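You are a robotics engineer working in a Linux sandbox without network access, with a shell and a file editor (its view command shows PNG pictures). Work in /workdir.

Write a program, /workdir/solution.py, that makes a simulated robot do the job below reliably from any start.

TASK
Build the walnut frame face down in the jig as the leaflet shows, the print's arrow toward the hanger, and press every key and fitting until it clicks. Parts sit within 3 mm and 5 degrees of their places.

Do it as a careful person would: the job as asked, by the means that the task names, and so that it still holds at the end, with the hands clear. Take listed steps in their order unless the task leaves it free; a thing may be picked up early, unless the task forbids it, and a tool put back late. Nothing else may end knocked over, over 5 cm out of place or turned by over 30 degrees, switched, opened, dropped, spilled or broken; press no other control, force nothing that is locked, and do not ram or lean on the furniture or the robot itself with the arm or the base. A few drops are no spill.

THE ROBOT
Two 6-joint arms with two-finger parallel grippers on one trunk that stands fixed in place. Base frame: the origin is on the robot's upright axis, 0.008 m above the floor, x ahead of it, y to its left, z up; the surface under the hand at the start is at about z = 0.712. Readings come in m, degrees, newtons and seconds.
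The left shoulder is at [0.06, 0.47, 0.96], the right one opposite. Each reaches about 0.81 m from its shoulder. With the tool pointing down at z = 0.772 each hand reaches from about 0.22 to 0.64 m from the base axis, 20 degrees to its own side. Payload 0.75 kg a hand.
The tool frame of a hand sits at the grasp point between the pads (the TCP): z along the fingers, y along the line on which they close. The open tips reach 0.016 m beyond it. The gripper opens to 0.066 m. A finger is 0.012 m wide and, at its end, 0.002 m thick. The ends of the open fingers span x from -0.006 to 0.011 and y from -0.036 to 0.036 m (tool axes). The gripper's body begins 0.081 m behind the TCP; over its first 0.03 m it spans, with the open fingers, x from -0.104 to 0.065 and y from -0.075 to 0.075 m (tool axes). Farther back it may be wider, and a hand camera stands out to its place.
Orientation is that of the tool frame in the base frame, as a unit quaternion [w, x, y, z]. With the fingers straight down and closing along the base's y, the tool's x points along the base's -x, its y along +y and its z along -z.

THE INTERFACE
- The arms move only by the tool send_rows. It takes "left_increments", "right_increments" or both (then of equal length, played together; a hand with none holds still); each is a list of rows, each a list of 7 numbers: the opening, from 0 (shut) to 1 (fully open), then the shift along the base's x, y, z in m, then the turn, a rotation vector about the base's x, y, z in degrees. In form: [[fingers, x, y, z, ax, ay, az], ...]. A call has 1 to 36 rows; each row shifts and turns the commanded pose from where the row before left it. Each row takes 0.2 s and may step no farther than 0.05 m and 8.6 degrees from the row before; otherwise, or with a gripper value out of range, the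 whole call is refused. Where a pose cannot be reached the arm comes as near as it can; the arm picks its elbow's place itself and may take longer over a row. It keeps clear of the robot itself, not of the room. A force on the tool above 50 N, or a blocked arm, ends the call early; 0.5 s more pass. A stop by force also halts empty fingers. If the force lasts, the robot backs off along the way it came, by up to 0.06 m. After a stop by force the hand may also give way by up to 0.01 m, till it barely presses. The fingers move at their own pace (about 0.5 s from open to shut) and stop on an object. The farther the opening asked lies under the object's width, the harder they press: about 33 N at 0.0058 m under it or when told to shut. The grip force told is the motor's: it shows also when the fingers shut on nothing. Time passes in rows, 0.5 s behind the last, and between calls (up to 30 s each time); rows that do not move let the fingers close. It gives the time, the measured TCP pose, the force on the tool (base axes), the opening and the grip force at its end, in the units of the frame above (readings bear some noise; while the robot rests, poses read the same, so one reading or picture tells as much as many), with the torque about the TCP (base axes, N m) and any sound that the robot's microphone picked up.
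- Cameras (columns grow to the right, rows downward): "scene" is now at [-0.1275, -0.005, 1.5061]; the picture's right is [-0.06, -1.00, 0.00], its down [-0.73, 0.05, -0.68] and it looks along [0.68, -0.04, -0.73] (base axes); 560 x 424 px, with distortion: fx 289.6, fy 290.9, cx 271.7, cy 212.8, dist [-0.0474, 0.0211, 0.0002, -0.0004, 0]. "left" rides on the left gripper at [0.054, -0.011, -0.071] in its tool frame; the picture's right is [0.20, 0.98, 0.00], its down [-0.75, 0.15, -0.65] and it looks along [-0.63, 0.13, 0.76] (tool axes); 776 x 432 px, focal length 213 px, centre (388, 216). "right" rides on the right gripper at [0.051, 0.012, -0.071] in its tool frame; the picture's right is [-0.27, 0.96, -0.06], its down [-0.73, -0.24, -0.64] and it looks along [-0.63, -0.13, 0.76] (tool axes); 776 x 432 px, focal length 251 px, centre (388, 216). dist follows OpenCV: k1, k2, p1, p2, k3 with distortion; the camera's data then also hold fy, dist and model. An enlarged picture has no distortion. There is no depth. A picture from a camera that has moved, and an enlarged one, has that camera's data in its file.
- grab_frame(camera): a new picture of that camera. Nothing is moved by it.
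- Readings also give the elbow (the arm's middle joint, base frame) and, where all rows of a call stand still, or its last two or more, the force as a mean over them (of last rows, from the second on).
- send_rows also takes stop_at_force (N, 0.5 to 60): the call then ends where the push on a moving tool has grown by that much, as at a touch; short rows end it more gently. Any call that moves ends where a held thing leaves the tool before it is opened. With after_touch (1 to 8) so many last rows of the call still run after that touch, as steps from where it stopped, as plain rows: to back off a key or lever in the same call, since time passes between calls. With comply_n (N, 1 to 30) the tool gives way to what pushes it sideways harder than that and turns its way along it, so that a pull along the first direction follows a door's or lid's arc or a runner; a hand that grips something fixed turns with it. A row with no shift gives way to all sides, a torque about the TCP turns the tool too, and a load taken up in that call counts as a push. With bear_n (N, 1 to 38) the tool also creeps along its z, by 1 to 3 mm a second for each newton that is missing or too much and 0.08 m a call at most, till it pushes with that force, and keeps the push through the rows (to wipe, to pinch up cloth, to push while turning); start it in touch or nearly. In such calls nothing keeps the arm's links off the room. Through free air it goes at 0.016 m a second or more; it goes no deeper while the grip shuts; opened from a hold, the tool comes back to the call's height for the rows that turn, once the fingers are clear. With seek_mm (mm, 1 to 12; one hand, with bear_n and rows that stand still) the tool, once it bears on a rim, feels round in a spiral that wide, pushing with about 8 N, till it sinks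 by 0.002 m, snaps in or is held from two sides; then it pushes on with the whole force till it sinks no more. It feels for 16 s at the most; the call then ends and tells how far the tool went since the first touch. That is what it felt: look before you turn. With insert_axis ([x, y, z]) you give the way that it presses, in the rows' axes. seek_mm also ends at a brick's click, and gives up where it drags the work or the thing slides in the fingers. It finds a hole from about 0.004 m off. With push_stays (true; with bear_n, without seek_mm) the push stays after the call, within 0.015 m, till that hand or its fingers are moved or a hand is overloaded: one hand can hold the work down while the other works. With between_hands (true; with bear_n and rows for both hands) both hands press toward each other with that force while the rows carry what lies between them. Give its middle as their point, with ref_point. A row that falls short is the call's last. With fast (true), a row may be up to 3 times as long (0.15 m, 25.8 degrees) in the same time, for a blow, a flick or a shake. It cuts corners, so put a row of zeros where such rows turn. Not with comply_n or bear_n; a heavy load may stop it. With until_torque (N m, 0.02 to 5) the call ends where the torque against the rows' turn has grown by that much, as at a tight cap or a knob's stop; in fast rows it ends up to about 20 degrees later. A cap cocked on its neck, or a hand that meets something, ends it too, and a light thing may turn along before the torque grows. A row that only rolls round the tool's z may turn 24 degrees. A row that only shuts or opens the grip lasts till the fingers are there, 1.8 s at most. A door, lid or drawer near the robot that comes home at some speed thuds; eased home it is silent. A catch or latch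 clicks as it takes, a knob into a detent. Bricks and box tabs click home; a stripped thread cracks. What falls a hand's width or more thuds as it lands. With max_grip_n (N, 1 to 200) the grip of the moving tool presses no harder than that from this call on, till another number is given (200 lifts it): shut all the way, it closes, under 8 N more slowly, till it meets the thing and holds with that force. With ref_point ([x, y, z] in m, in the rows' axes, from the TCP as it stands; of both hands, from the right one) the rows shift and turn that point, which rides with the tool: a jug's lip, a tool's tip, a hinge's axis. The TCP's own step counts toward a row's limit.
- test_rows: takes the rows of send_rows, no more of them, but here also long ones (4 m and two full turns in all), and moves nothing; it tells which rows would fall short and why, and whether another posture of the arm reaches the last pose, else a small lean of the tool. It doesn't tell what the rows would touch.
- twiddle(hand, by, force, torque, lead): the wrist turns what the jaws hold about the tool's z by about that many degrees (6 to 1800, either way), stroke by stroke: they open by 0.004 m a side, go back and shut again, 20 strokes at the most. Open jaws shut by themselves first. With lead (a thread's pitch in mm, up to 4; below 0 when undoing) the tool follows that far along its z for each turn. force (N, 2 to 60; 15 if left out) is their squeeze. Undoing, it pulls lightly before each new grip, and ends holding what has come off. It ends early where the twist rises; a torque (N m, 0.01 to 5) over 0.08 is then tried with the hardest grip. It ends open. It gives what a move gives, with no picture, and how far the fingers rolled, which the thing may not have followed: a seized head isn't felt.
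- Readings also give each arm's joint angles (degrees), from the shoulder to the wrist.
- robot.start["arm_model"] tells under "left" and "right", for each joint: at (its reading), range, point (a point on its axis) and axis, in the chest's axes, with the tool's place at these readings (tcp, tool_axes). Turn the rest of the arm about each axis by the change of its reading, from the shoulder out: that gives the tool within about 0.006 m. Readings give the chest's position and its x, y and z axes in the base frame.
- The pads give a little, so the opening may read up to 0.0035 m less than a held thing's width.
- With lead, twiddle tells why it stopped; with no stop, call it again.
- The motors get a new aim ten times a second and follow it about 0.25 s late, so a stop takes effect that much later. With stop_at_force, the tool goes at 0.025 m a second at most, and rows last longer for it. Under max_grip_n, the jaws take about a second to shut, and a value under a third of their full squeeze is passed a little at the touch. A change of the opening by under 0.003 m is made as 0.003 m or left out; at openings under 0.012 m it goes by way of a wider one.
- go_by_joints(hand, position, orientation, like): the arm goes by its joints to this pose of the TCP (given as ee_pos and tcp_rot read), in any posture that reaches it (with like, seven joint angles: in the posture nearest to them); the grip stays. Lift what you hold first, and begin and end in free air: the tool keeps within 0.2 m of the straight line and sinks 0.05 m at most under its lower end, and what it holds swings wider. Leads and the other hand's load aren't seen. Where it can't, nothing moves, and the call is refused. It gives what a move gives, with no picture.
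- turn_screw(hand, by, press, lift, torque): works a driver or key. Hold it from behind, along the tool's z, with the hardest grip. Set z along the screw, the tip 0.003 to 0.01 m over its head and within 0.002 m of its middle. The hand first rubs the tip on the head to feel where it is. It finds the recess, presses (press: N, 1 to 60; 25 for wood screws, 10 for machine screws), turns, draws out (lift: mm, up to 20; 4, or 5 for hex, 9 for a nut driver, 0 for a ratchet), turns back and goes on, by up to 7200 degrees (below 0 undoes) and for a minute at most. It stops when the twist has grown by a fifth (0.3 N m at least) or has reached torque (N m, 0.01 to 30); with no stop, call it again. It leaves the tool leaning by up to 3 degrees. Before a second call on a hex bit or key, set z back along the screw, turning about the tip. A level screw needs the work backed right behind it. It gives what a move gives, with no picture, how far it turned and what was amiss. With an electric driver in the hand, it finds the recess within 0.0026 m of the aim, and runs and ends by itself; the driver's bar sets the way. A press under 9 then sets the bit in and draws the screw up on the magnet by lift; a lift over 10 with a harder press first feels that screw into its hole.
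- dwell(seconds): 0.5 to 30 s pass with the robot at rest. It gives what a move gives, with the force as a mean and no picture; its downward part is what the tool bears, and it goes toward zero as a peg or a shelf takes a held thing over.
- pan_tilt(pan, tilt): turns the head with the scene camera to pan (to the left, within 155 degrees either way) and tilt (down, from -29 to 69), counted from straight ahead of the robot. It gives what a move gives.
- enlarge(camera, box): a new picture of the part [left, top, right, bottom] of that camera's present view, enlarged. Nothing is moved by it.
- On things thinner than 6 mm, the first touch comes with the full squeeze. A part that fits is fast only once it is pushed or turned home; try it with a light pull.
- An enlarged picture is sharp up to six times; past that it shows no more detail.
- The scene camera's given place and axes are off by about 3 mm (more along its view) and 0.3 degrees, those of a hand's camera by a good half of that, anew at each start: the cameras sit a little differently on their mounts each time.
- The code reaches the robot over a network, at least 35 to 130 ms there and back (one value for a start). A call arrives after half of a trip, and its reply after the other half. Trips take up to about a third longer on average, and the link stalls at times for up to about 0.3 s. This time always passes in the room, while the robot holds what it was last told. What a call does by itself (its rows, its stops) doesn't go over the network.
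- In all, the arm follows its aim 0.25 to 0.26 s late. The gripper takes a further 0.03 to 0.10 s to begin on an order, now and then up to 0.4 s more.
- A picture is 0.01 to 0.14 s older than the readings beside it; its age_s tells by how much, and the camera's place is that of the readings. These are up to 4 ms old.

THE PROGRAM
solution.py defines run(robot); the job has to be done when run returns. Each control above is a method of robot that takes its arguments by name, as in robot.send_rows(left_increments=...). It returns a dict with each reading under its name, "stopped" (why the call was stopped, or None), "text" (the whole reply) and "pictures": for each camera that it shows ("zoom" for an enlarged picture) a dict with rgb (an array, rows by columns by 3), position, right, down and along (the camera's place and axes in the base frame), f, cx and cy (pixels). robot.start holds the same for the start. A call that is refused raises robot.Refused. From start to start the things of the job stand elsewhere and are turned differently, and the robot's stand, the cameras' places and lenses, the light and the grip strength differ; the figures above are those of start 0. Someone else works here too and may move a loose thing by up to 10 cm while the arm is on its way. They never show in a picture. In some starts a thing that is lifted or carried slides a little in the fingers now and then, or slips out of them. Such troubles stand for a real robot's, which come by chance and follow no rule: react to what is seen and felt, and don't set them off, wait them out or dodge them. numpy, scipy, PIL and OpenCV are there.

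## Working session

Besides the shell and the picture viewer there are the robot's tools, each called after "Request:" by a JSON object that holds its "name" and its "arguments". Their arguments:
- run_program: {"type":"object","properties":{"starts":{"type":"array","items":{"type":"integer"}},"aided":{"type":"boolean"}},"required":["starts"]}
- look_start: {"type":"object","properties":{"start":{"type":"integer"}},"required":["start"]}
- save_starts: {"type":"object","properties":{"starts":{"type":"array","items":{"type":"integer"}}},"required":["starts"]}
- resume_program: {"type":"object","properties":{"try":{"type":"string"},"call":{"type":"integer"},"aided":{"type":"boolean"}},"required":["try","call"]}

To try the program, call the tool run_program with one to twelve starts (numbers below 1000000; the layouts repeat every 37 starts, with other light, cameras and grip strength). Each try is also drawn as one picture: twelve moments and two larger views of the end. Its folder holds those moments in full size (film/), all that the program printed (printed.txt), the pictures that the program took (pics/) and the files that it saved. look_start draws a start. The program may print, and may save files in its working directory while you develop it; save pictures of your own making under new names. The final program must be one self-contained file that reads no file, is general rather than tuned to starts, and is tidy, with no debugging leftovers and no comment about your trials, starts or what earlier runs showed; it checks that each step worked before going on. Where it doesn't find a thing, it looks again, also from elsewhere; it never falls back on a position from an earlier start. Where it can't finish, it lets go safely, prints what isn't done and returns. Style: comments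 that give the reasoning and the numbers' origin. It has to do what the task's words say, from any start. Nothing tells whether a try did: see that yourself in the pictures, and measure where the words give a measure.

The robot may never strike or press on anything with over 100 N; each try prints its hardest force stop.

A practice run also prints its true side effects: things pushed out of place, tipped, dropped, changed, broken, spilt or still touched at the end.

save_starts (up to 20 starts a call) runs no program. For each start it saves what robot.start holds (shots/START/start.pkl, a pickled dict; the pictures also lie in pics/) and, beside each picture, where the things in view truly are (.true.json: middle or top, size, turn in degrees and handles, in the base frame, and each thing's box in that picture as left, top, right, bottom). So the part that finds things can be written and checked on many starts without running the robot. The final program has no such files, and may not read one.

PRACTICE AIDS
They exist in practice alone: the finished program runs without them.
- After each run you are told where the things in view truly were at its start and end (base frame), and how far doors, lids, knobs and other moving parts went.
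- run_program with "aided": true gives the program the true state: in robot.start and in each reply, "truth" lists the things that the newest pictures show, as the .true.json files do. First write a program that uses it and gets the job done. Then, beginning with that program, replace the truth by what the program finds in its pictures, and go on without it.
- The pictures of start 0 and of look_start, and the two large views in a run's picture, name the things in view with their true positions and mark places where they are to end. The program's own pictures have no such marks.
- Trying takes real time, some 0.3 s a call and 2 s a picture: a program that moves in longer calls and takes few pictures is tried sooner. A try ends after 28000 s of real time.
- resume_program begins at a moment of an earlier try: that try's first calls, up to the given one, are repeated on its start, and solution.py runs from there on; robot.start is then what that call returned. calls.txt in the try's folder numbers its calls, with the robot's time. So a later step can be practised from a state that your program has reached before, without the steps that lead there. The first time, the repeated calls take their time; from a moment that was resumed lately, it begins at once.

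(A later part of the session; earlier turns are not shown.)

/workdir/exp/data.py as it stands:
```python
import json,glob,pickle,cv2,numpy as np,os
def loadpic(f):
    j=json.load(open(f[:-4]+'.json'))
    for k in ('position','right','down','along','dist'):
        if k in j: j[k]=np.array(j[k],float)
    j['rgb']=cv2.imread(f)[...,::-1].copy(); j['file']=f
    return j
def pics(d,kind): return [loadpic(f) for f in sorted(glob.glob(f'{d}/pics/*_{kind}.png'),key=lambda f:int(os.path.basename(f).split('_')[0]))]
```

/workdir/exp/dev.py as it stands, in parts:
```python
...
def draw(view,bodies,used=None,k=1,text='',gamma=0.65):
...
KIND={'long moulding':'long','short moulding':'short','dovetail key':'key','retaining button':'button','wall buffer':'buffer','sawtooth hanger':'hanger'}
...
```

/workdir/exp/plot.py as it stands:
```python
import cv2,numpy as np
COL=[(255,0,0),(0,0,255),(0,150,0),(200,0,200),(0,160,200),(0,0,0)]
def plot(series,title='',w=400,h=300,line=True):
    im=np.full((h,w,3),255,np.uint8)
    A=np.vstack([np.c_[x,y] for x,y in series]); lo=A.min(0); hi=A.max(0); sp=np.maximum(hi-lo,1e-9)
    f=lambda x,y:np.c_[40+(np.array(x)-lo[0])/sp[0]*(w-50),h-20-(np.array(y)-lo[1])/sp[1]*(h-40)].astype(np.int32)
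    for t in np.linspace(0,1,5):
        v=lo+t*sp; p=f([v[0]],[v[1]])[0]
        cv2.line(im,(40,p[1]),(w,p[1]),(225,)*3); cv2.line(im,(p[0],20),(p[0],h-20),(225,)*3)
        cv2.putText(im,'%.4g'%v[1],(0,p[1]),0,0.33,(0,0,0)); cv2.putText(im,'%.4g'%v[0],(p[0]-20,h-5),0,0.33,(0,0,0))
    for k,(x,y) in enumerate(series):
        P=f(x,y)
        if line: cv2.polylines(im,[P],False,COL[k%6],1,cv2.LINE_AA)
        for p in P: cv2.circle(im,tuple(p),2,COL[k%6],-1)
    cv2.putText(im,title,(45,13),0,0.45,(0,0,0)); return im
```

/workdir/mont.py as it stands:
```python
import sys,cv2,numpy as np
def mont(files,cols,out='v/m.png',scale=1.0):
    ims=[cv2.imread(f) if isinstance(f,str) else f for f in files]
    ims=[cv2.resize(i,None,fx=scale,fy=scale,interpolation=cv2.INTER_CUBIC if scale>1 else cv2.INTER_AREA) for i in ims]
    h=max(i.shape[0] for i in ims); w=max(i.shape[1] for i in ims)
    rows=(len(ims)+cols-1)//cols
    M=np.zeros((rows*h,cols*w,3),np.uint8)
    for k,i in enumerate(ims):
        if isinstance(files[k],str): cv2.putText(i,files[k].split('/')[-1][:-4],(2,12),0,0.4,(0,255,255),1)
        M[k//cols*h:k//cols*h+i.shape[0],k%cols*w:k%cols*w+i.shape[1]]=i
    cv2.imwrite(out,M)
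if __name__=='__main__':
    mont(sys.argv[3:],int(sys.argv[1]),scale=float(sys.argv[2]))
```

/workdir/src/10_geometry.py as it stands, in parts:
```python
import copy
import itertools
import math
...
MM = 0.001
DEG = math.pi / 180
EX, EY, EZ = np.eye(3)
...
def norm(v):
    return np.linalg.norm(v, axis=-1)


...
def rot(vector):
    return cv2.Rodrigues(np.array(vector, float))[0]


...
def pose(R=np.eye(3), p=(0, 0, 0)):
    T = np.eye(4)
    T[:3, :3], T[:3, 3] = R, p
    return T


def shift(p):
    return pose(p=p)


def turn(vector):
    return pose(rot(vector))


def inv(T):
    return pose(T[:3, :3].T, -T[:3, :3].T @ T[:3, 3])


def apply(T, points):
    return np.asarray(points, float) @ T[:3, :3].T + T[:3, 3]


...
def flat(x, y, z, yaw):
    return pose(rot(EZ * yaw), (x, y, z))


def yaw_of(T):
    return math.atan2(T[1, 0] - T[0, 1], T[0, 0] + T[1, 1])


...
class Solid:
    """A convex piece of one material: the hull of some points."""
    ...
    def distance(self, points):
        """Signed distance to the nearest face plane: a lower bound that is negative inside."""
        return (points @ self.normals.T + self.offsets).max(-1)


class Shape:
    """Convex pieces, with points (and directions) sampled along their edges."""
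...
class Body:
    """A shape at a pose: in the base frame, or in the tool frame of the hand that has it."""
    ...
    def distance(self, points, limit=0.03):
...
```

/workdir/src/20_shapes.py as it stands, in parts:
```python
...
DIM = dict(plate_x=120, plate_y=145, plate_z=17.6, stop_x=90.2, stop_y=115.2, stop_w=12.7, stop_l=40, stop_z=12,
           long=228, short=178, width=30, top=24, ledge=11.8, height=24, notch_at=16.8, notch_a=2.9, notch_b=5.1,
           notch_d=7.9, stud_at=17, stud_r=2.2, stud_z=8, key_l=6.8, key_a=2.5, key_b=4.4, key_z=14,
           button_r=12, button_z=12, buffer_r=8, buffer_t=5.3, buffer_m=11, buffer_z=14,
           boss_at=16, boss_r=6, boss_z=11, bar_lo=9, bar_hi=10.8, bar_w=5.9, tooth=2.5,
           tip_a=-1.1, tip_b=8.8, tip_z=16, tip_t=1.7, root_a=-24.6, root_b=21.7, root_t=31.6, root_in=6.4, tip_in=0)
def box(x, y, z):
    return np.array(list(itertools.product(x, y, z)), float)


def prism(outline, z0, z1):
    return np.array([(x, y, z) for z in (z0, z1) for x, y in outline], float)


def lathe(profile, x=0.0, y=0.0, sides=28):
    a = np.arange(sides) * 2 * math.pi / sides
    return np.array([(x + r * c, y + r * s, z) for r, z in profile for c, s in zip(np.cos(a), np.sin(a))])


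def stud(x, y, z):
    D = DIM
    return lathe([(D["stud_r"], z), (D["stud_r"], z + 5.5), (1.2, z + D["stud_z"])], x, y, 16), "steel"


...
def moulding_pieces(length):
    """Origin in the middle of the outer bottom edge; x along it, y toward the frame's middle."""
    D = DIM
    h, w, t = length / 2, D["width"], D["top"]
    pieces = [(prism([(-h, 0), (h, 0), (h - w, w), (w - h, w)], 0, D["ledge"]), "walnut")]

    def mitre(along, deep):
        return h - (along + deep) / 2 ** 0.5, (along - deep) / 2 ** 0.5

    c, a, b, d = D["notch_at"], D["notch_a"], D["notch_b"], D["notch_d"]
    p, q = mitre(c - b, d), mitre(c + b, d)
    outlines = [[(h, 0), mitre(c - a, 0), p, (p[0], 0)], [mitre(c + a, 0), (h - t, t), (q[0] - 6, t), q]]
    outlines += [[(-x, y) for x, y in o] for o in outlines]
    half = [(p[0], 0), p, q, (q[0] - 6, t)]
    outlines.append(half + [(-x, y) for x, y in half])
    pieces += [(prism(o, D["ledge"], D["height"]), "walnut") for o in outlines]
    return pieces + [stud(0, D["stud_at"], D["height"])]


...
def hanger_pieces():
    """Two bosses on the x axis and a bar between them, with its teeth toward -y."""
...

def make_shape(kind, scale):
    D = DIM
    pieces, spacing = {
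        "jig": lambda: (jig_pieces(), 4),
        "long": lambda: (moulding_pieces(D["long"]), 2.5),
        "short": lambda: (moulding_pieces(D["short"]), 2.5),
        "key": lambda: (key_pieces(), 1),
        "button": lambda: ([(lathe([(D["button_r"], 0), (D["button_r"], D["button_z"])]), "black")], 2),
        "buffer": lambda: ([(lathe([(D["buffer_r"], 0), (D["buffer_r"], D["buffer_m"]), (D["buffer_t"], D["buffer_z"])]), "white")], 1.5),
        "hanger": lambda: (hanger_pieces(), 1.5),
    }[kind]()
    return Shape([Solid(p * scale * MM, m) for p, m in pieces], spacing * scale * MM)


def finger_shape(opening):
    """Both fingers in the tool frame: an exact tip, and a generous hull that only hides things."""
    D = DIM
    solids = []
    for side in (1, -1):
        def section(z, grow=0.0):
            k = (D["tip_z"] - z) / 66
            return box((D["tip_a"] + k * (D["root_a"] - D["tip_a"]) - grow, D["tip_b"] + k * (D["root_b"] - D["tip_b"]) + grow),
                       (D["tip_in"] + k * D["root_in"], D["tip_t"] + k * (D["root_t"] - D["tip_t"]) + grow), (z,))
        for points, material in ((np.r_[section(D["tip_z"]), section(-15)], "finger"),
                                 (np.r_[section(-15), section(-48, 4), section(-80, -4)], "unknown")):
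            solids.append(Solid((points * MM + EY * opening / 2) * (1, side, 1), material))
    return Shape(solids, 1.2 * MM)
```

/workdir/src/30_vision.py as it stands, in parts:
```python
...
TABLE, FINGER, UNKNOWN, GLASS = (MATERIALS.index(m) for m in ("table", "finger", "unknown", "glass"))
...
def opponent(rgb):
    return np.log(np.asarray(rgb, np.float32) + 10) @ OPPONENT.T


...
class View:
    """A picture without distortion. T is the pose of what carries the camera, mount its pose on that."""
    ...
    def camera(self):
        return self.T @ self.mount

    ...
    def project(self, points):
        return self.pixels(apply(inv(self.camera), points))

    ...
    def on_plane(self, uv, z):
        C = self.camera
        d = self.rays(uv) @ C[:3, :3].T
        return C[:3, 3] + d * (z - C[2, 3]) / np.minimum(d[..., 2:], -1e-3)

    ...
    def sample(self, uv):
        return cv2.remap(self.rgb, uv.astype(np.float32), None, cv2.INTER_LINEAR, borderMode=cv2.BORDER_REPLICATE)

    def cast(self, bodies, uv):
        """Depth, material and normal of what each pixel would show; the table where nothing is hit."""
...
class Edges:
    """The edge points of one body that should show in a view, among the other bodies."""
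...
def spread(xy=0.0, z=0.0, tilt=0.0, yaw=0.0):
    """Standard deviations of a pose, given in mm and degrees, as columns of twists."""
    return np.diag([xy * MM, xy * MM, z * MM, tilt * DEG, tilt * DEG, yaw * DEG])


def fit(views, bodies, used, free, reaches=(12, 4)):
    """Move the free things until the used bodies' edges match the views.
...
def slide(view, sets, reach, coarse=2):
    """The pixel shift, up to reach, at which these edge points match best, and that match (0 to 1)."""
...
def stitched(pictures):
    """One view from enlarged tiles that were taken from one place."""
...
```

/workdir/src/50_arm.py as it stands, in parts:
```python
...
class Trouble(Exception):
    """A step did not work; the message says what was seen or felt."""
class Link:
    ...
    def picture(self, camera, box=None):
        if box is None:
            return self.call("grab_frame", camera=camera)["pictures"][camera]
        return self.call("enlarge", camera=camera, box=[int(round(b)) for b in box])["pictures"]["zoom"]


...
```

```bash
cd /workdir; cat > exp/f13.py <<'E'
from dev import *
for k in range(27):
    T={}
    for f in glob.glob('shots/%d/**/*.true.json'%k,recursive=True):
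        j=json.load(open(f)); j=j if isinstance(j,list) else j.get('things',j)
        for t in j: T[t['name'],tuple(t['centre'])]=t
    T=list(T.values()); sh=sorted([t for t in T if t['name'] not in KIND and t['size'][0]>0.15 and t['size'][2]<0.012 and abs(t['centre'][1])<0.45],key=lambda t:t['centre'][0])
    far=lambda t:min(np.hypot(t['centre'][0]-.06,t['centre'][1]-y) for y in(.47,-.47))
    P=[t for t in T if t['name'] in KIND]
    print(k,len(P),''.join(t['name'][0] for t in sh),{(t['yaw'],t['tilt']) for t in sh},sh[-1]['centre'][:2],'tilted',[t['name'] for t in P if t['tilt']>2],[(KIND[t['name']],t['centre'][:2],t['yaw']) for t in P if far(t)>0.6 or t['centre'][0]<0.27])
p=loadpic(sorted(glob.glob('runs/004_start11/pics/*scene.png'))[-1]); v=View(p); S=pickle.load(open('exp/jigs.pkl','rb'))[11]
a,b=v.on_plane(np.array([(241,191),(341,192)]),S['z0']); print(a,b,norm(a-b))
for h in (.15,.2,.25,.3): c,d=v.on_plane(np.array([(237.5,113.4),(349.5,115.4)]),S['z0']+h); print(h,(c-a)*1e3,norm(c-d))
E
python3 exp/f13.py
```

```text
0 12 awrs {(-88.0, 87)} [0.612, -0.315] tilted [] []
1 12 awrs {(-86.0, 87)} [0.641, -0.326] tilted [] []
2 12 awrs {(-83.0, 87)} [0.612, -0.192] tilted [] [('button', [0.589, -0.059], -36.0)]
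3 12 awrs {(-95.0, 87)} [0.561, -0.367] tilted [] [('button', [0.247, -0.428], 59.0)]
4 12 awrs {(-89.0, 87)} [0.622, -0.359] tilted [] []
5 12 awrs {(-89.0, 87)} [0.606, -0.237] tilted [] []
6 12 awrs {(-85.0, 87)} [0.686, -0.281] tilted [] []
7 12 awrs {(-88.0, 87)} [0.605, -0.358] tilted [] [('key', [0.26, 0.002], 148.0)]
8 12 awrs {(-84.0, 87)} [0.671, -0.346] tilted [] []
9 12 awrs {(-83.0, 87)} [0.676, -0.369] tilted [] []
10 12 awrs {(-91.0, 87)} [0.559, -0.358] tilted [] [('long', [0.647, 0.283], -172.0), ('hanger', [0.248, 0.311], 28.0)]
11 12 awrs {(-91.0, 87)} [0.565, -0.27] tilted [] [('long', [0.667, 0.384], -150.0)]
12 12 awrs {(-97.0, 87)} [0.529, -0.418] tilted [] [('key', [0.256, -0.132], -5.0), ('button', [0.26, -0.419], -151.0)]
13 12 awrs {(-91.0, 87)} [0.573, -0.205] tilted [] [('button', [0.267, -0.166], 138.0), ('key', [0.604, -0.086], 107.0)]
14 12 awrs {(-93.0, 87)} [0.6, -0.295] tilted [] []
15 12 awrs {(-94.0, 87)} [0.566, -0.322] tilted [] [('key', [0.72, 0.278], 47.0)]
16 12 awrs {(-89.0, 87)} [0.628, -0.267] tilted [] [('long', [0.663, 0.419], -99.0)]
17 12 awrs {(-92.0, 87)} [0.525, -0.237] tilted [] [('key', [0.237, -0.367], 118.0), ('button', [0.245, -0.01], -17.0), ('button', [0.651, -0.216], -148.0), ('buffer', [0.239, -0.138], -125.0)]
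18 12 awrs {(-91.0, 87)} [0.536, -0.25] tilted [] [('key', [0.568, -0.096], -134.0), ('key', [0.269, -0.09], 9.0)]
19 12 awrs {(-87.0, 87)} [0.676, -0.307] tilted [] []
20 12 awrs {(-96.0, 87)} [0.488, -0.365] tilted [] [('key', [0.249, -0.383], -17.0), ('button', [0.233, -0.341], -9.0), ('key', [0.225, 0.071], 140.0), ('button', [0.246, -0.471], -31.0), ('hanger', [0.258, -0.021], -28.0)]
21 12 awrs {(-89.0, 87)} [0.544, -0.329] tilted [] [('short', [0.26, 0.397], -90.0), ('key', [0.243, -0.205], 55.0), ('key', [0.263, 0.088], 125.0)]
22 11 awrs {(-84.0, 87)} [0.568, -0.16] tilted [] [('key', [0.686, -0.221], -150.0), ('button', [0.261, 0.096], 150.0), ('button', [0.514, -0.034], -38.0)]
23 12 awrs {(-96.0, 87)} [0.507, -0.254] tilted [] [('button', [0.258, 0.325], 131.0), ('key', [0.239, -0.333], -146.0), ('key', [0.269, 0.04], 132.0)]
24 12 awrs {(-91.0, 87)} [0.641, -0.363] tilted [] [('key', [0.67, -0.243], 59.0), ('button', [0.617, -0.238], 63.0)]
25 12 awrs {(-88.0, 87)} [0.559, -0.28] tilted [] [('button', [0.259, 0.081], 105.0), ('hanger', [0.253, 0.202], -93.0)]
26 12 awrs {(-96.0, 87)} [0.535, -0.246] tilted [] []
[0.65 0.17 0.72] [ 0.65 -0.26  0.72] 0.4224134927737719
0.15 [352.36  31.38 150.  ] 0.513711670333395
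0.2 [262.27  15.75 200.  ] 0.47309033416124713
0.25 [172.19   0.12 250.  ] 0.43246899798909905
0.3 [ 82.11 -15.5  300.  ] 0.391847661816951
```

```bash
cd /workdir
python3 - <<'E'
s=open('/workdir/src/20_shapes.py').read()
s=s.replace('''           tip_a=''','''           sheet_x=64, sheet_y=89, sheet_z=3, pane_z=2.5, window_x=45, window_y=70, hanger_x=40, buffer_x=-44, buffer_y=60,
           rack_x=80, rack_y=75, rack_z=8, rail_in=3.5, rail_out=11.5, rail_z=24, slot=40,
           tip_a=''')
s=s.replace('''def make_shape''','''def sheet_pieces(kind):
    """Origin in the middle of the face that will lie down; x toward the edge that will be the top."""
    D = DIM
    x, y, z = D["sheet_x"], D["sheet_y"], (0, D["pane_z" if kind == "pane" else "sheet_z"])
    if kind == "mount":
        a, b = D["window_x"], D["window_y"]
        return [(box(xs, ys, z) * (s, s, 1), "card") for xs, ys in (((a, x), (-y, y)), ((-a, a), (b, y))) for s in (1, -1)]
    pieces = [(box((-x, x), (-y, y), z), {"pane": "glass", "print": "white", "backing": "board"}[kind])]
    if kind == "backing":
        spots = (D["hanger_x"], D["boss_at"]), (D["buffer_x"], D["buffer_y"])
        pieces += [stud(a, s * b, z[1], 6) for a, b in spots for s in (1, -1)]
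    return pieces


def rack_pieces():
    """A base with a pair of rails for each of four slots. Origin in the middle of its bottom."""
    D = DIM
    y = (-D["rack_y"], D["rack_y"])
    rails = [box(k * D["slot"] + s * np.array([D["rail_in"], D["rail_out"]]), y, (D["rack_z"], D["rail_z"]))
             for k in (-1.5, -0.5, 0.5, 1.5) for s in (1, -1)]
    return [(p, "ply") for p in [box((-D["rack_x"], D["rack_x"]), y, (0, D["rack_z"]))] + rails]


def make_shape''')
s=s.replace('''        "hanger": lambda: (hanger_pieces(), 1.5),
    }[kind]()''','''        "hanger": lambda: (hanger_pieces(), 1.5),
        "rack": lambda: (rack_pieces(), 5),
    }.get(kind, lambda: (sheet_pieces(kind), 3))()''')
s=s.replace('''def stud(x, y, z):''','''def stud(x, y, z, height):''').replace('z + 5.5), (1.2, z + D["stud_z"])','z + height - 2.5), (1.2, z + height)').replace('stud(0, D["stud_at"], D["height"])','stud(0, D["stud_at"], D["height"], D["stud_z"])')
s=s.replace('def make_shape','@functools.lru_cache(maxsize=None)\ndef make_shape').replace('def finger_shape','@functools.lru_cache(maxsize=None)\ndef finger_shape')
s=s.replace('''lathe([(D["button_r"], 0), (D["button_r"], D["button_z"])])''','''lathe([(D["button_r"] - 0.7, 0), (D["button_r"], 0.7), (D["button_r"], D["button_z"] - 0.7), (D["button_r"] - 0.7, D["button_z"])])''')
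open('/workdir/src/20_shapes.py','w').write(s)
s=open('/workdir/src/10_geometry.py').read()
open('/workdir/src/10_geometry.py','w').write(s.replace('import itertools','import functools\nimport itertools'))
E
cat > src/60_bench.py <<'E'


# ---------------------------------------------------------------------------------------------
# The bench: what is known of it, and how things are found on it.
# ---------------------------------------------------------------------------------------------

LOOSE = {"long": 2, "short": 2, "hanger": 1, "key": 4, "button": 4, "buffer": 2}
SHEETS = ["pane", "mount", "print", "backing"]      # in the order of the leaflet's steps 4 to 7
ROUND = ("button", "buffer")
# How each material differs from the table's top, which cancels a camera's gain and colour cast:
# the ranges of log brightness, red - green and yellow - blue.
RANGES = {"table": ((-0.75, 0.3), (-0.06, 0.06), (-0.09, 0.09)),
          "ply": ((-0.15, 0.8), (0.15, 0.48), (0.2, 0.58)),
          "walnut": ((-0.85, 0.1), (0.22, 0.68), (0.08, 0.55)),
          "brass": ((-1.2, 1.0), (0.03, 0.65), (0.52, 2.5)),
          "black": ((-2.5, -0.45), (-0.02, 0.24), (-0.2, 0.12)),
          "white": ((0.15, 1.3), (-0.02, 0.24), (-0.2, 0.12))}
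# For each kind: its material, and the height (mm) and outline by which it is sought from above.
STAMPS = {"jig": ("ply", DIM["plate_z"], box((-120, 120), (-145, 145), (0,))[[0, 1, 3, 2], :2]),
          "leaflet": ("white", 0, [(0, -210), (12, -210), (12, 210), (0, 210)]),
          "long": ("walnut", 24, [(-114, 0), (114, 0), (90, 24), (-90, 24)]),
          "short": ("walnut", 24, [(-89, 0), (89, 0), (65, 24), (-65, 24)]),
          "hanger": ("brass", 9, [(-22, -6), (22, -6), (22, 6), (-22, 6)]),
          "key": ("brass", 7, lathe([(8, 0)])[:, :2]),
          "button": ("black", 6, lathe([(13, 0)])[:, :2]),
          "buffer": ("white", 12, lathe([(7, 0)])[:, :2])}


class Chart:
    """A view redrawn from straight above, true for things at one height."""

    def __init__(self, view, middle, half, z, cell=1.5 * MM):
        self.cell = cell
        x, y = np.meshgrid(*[np.arange(m - h, m + h, cell) for m, h in zip(middle, half)])
        self.points = np.dstack([x, y, np.full_like(x, z)])
        uv = np.clip(view.project(self.points), -1, 9999)
        self.seen = view.inside(uv)
        self.looks = opponent(cv2.blur(view.sample(uv), (3, 3)))

    def like(self, material, table):
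        low, high = np.array(RANGES[material]).T
        step = (self.looks - table) / (0.36, 1, 1)
        return (((step > low) & (step < high)).all(-1) & self.seen).astype(np.float32)

    def matches(self, likeness, outline, yaws, count):
        """Where the outline is filled and a band around it is not: (score, x, y, yaw), best first."""
        r = int(norm(outline).max() / self.cell) + 6
        best, turned = np.full(likeness.shape, -1.0), np.zeros(likeness.shape)
        for yaw in yaws:
            inside = np.zeros((2 * r + 1, 2 * r + 1), np.float32)
            corners = outline @ rot(EZ * yaw)[:2, :2].T / self.cell + r
            cv2.fillPoly(inside, [np.round(corners * 16).astype(np.int32)], 1, shift=4)
            band = cv2.dilate(inside, np.ones((9, 9))) - cv2.dilate(inside, np.ones((3, 3)))
            score = cv2.filter2D(likeness, -1, inside / inside.sum() - 0.6 * band / band.sum(), borderType=cv2.BORDER_CONSTANT)
            turned[score > best] = yaw
            best = np.maximum(best, score)
        out = []
        while len(out) < count and best.max() > 0.25:
            at = np.unravel_index(best.argmax(), best.shape)
            out.append((best[at], *self.points[at][:2], turned[at]))
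            cv2.circle(best, (int(at[1]), int(at[0])), int(0.013 / self.cell), -1, -1)
        return out


class Bench:
    def __init__(self):
        self.scale, self.table = 1.0, 0.72      # both only a first guess, until the arms have measured them
        self.bodies = []
        self.jig = self.rack = None

    def make(self, kind, T):
        return Body(kind, make_shape(kind, self.scale), T)

    def of(self, *kinds):
        return [b for b in self.bodies if b.kind in kinds]

    def mm(self, *values):
        """Kit millimetres in metres."""
        return np.array(values, float).squeeze() * self.scale * MM

    def table_look(self, view, others=()):
        """The colour of the bare table in this view."""
        chart = Chart(view, (0.47, 0), (0.22, 0.45), self.table, 0.01)
        bare = chart.seen.ravel() & (view.cast(self.bodies + list(others), view.project(chart.points.reshape(-1, 3)))[1] == TABLE)
        return np.median(chart.looks.reshape(-1, 3)[bare if bare.sum() > 10 else slice(None)], 0)

    def settle(self, view, body, reach, others=(), yaws=(0,), free=spread(4, 0.3, 0, 8)):
        """Fit a body that lies within reach of its pose, trying these further yaws; returns the match."""
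        bodies = [b for b in self.bodies if b is not body] + [body, *others]
        middle, T0, tries = body.middle, body.T, []
        pixels = view.f / norm(middle - view.camera[:3, 3])
        for yaw in yaws:
            body.T = shift(middle) @ turn(EZ * yaw * DEG) @ shift(-middle) @ T0
            move, score = slide(view, [Edges(view, body, [body])], reach * pixels, max(1, round(pixels * 0.7 * MM)))
            tries.append((score, shift(view.on_plane(view.project(middle) + move, middle[2]) - middle) @ body.T))
        results = []
        for _, body.T in sorted(tries, key=lambda t: -t[0])[:3]:
            share, count = fit([view], bodies, [body], [([body], free)], (max(5, pixels * 4 * MM), max(3, pixels * 1.2 * MM), 3))[body]
            results.append((share * count / (count + 3), body.T))
        match, body.T = max(results, key=lambda r: r[0])
        return match

    def overlaps(self, body):
        points = apply(body.T, np.r_[body.shape.points, [s.centre for s in body.shape.solids]])
        return any(b is not body and b.distance(points).min() < -2.5 * MM for b in self.bodies)

    def seek(self, view, kind, count, middle=(0.5, 0), half=(0.32, 0.58), others=(), free=spread(4, 0.3, 0, 8)):
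        """Add up to count parts of a kind that show in the view and are not known yet; returns them."""
        material, height, outline = STAMPS[kind]
        chart = Chart(view, middle, half, self.table + self.mm(height))
        likeness = chart.like(material, self.table_look(view, others))
        stamp_yaws = {"long": range(0, 360, 4), "short": range(0, 360, 4), "hanger": range(0, 180, 10)}.get(kind, (0,))
        fit_yaws = range(0, 180, 15) if kind == "key" else (0,) if kind in ROUND else (0, 180)
        scored = []
        for _, x, y, yaw in chart.matches(likeness, self.mm(*outline), np.radians(stamp_yaws), 60):
            body = self.make(kind, flat(x, y, self.table, yaw))
            hidden = view.cast([b for b in self.bodies if b.kind != "pane"] + list(others), view.project([body.middle]))[0][0] < 9
            if not hidden and not any(s > 0.85 and b.distance([body.middle])[0] < 3 * MM for s, b in scored):
                scored.append((self.settle(view, body, 7 * MM, others, fit_yaws, free), body))
        found = []
        for score, body in sorted(scored, key=lambda s: -s[0]):
            body.score = score
            if score > 0.6 and len(found) < count and not self.overlaps(body):
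                self.bodies.append(body)
                found.append(body)
        self.rejected = [b for s, b in scored if b not in found and not self.overlaps(b)]
        return found

    def survey(self, view):
        """Find the jig, the leaflet, the rack with its sheets, and the loose parts in the scene's picture."""
        table = self.table_look(view)

        def stamp(kind, middle, half, yaws):
            material, height, outline = STAMPS[kind]
            chart = Chart(view, middle, half, self.table + height * MM, 3 * MM)
            found = chart.matches(chart.like(material, table), np.array(outline) * MM, np.radians(yaws), 1)
            if not found:
                raise Trouble(f"the {kind} was not seen")
            return flat(*found[0][1:3], self.table + height * MM, found[0][3])

        self.jig = self.make("jig", stamp("jig", (0.5, 0), (0.3, 0.4), range(-30, 31, 3)))
        if fit([view], [self.jig], [self.jig], [([self.jig], spread(30, 50, 0, 3))], (30, 15, 6, 3))[self.jig][0] < 0.6:
            raise Trouble("the jig's edges were not seen")
        # One picture can't tell a larger jig from a nearer one: set it on the table and scale it.
        eye, seen = view.camera[:3, 3], self.jig.T[:3, 3]
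        self.scale = (eye[2] - self.table) / (eye[2] - seen[2] + DIM["plate_z"] * MM)
        self.jig = self.make("jig", pose(self.jig.T[:3, :3], eye + (seen - eye) * self.scale))
        # The leaflet is an A3 board that leans back by 30 degrees.
        wedge = np.r_[box((0, 0.15), (-0.21, 0.21), (0,)), box((0.15,), (-0.21, 0.21), (0.26,))]
        leaflet = stamp("leaflet", apply(self.jig.T, 0.2 * EX), (0.12, 0.35), range(-21, 22))
        self.bodies = [self.jig, Body("leaflet", Shape([Solid(wedge, "white")], 0.01), leaflet)]
        self.find_rack(view, table)
        self.find_clutter(view, table)
        for kind, count in LOOSE.items():
            self.seek(view, kind, count)

    def sheet_in_slot(self, kind, slot):
        """A sheet on its long edge, leaning back by 3 degrees; the backing's studs face the robot."""
        toward = -1 if kind == "backing" else 1
        foot = self.mm((slot - 1.5) * DIM["slot"] - 3.3, 0, DIM["rack_z"])
        upright = pose(np.c_[EZ, -toward * EY, toward * EX], self.mm(-1.5 * toward, 0, DIM["sheet_x"]))
        return self.make(kind, self.rack.T @ pose(rot(EY * 3 * DEG), foot) @ upright)

    def find_rack(self, view, table):
        """The rack is found by its front rail, which stands clear; each slot's sheet by its colour."""
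        chart = Chart(view, (0.5, 0), (0.3, 0.55), self.table + self.mm(12), 3 * MM)
        likeness = chart.like("ply", table) * (self.jig.distance(chart.points.reshape(-1, 3)) > 0.015).reshape(chart.seen.shape)
        tries = []
        for _, x, y, yaw in chart.matches(likeness, self.mm((-8, -75), (8, -75), (8, 75), (-8, 75)), [yaw_of(self.jig.T)], 6):
            self.rack = self.make("rack", flat(x, y, self.table, yaw) @ shift(self.mm(70, 0, 0)))
            group = [self.rack] + [self.sheet_in_slot(kind, slot) for slot, kind in enumerate(SHEETS)]
            move, middle = slide(view, [Edges(view, b, group) for b in group], 30)[0], self.rack.middle
            for body in group:
                body.T = shift(view.on_plane(view.project(middle) + move, middle[2]) - middle) @ body.T
            match = fit([view], self.bodies + group, group, [(group, spread(5, 0.5, 0, 1))], (10, 4, 3))
            tries.append((np.mean([share for share, _ in match.values()]), group))
        match, group = max(tries, key=lambda t: t[0], default=(0, None))
        self.rack_match = match
        if match < 0.5:
            raise Trouble("the rack with its four sheets was not seen")
        self.rack = group[0]
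        self.bodies += group

    def find_clutter(self, view, table):
        """Large dark things, such as the label dispenser, become blocks to keep away from."""
        chart = Chart(view, (0.58, 0), (0.25, 0.75), self.table, 4 * MM)
        dark = cv2.morphologyEx(chart.like("black", table).astype(np.uint8), cv2.MORPH_OPEN, np.ones((9, 9)))
        count, labels = cv2.connectedComponents(dark)
        for label in range(1, count):
            spots = chart.points[labels == label]
            if view.cast(self.bodies, view.project([spots.mean(0)]))[1][0] == TABLE:
                outline = cv2.boxPoints(cv2.minAreaRect(spots[:, :2].astype(np.float32)))
                self.bodies.append(Body("clutter", Shape([Solid(prism(outline, self.table, self.table + 0.12), "unknown")], 0.01), np.eye(4)))
E
cat > exp/f14.py <<'E'
from dev import *
ims=[]; R=[]
_seek=Bench.seek
def seek(self,view,kind,*a,**k):
    f=_seek(self,view,kind,*a,**k); print(kind[:3],[int(b.score*100) for b in f],int(max([b.score*100 for b in self.rejected]+[0])),end=' | '); return f
Bench.seek=seek
for k in range(12):
    d='runs/004_start%d'%k; v=stitched(pics(d,'zoom')); B=Bench(); t=time.time(); print(k,end=' ')
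    try: B.survey(v)
    except Trouble as e: print(e); continue
    print('rack %.2f'%B.rack_match,(apply(inv(B.jig.T),B.rack.T[:3,3])*1e3).round(),len(B.of('clutter')),'%.1fs'%(time.time()-t)); R.append((v,B))
    if k in (0,1): ims.append(draw(v,B.bodies)[100:740,0:1750])
mont(ims,1); pickle.dump(R,open('/tmp/f14.pkl','wb'))
E
python3 exp/f14.py
```

```text
0 lon [96, 94] 70 | sho [95, 92] 0 | han [89] 35 | key [93, 93, 93, 92] 42 | but [92, 91, 90] 35 | buf [66, 61] 23 | rack 0.69 [  56. -294.  -17.] 0 6.5s
1 lon [95, 84] 67 | sho [90, 79] 0 | han [90] 53 | key [93, 88, 85] 38 | but [92, 91, 91, 82] 33 | buf [70] 59 | rack 0.68 [  58. -303.  -16.] 0 8.6s
2 lon [95, 90] 71 | sho [96, 85] 0 | han [95] 46 | key [93, 93, 93, 87] 47 | but [92, 92, 91, 91] 50 | buf [67] 58 | rack 0.76 [  57. -302.  -15.] 0 9.9s
3 lon [95, 93] 66 | sho [93, 85] 0 | han [86] 34 | key [93, 93, 88, 88] 0 | but [93, 93, 92] 31 | buf [67, 61] 41 | rack 0.70 [  57. -298.  -17.] 0 7.5s
4 lon [95, 92] 68 | sho [96, 95] 0 | han [94] 36 | key [91, 90, 88, 88] 0 | but [93, 92, 92, 92] 32 | buf [74, 60] 57 | rack 0.71 [  58. -301.  -16.] 1 7.0s
5 lon [97, 96] 69 | sho [94, 90] 0 | han [93] 38 | key [93, 93, 92, 92] 0 | but [92, 92, 91] 29 | buf [] 55 | rack 0.73 [  57. -302.  -16.] 1 6.4s
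6 lon [96, 87] 71 | sho [96, 82] 0 | han [95] 46 | key [94, 93, 93, 91] 28 | but [93, 92, 92, 92] 30 | buf [70, 68] 27 | rack 0.65 [  58. -304.  -18.] 0 8.9s
7 lon [96, 78] 68 | sho [96, 82] 0 | han [95] 32 | key [93, 93, 93, 85] 0 | but [93, 92, 92, 92] 31 | buf [74, 69] 58 | rack 0.66 [  57. -298.  -16.] 1 7.9s
8 lon [96, 95] 71 | sho [96, 93] 0 | han [85] 49 | key [94, 94, 93, 91] 41 | but [93, 92, 92, 92] 34 | buf [78] 40 | rack 0.73 [  58. -301.  -18.] 1 9.2s
9 lon [96, 85] 71 | sho [96, 95] 0 | han [92] 43 | key [93, 92, 91, 84] 34 | but [92, 92, 92, 90] 35 | buf [75, 69] 38 | rack 0.73 [  57. -300.  -16.] 2 6.8s
10 lon [96, 91] 70 | sho [97, 95] 0 | han [91] 37 | key [93, 93, 90, 89] 70 | but [92, 92, 90, 89] 21 | buf [] 58 | rack 0.72 [  58. -302.  -15.] 1 6.8s
11 lon [94, 79] 70 | sho [95, 95] 0 | han [93] 38 | key [92, 92, 92, 90] 0 | but [91, 91, 91, 89] 26 | buf [70, 68] 22 | rack 0.76 [  57. -299.  -16.] 1 7.2s
```

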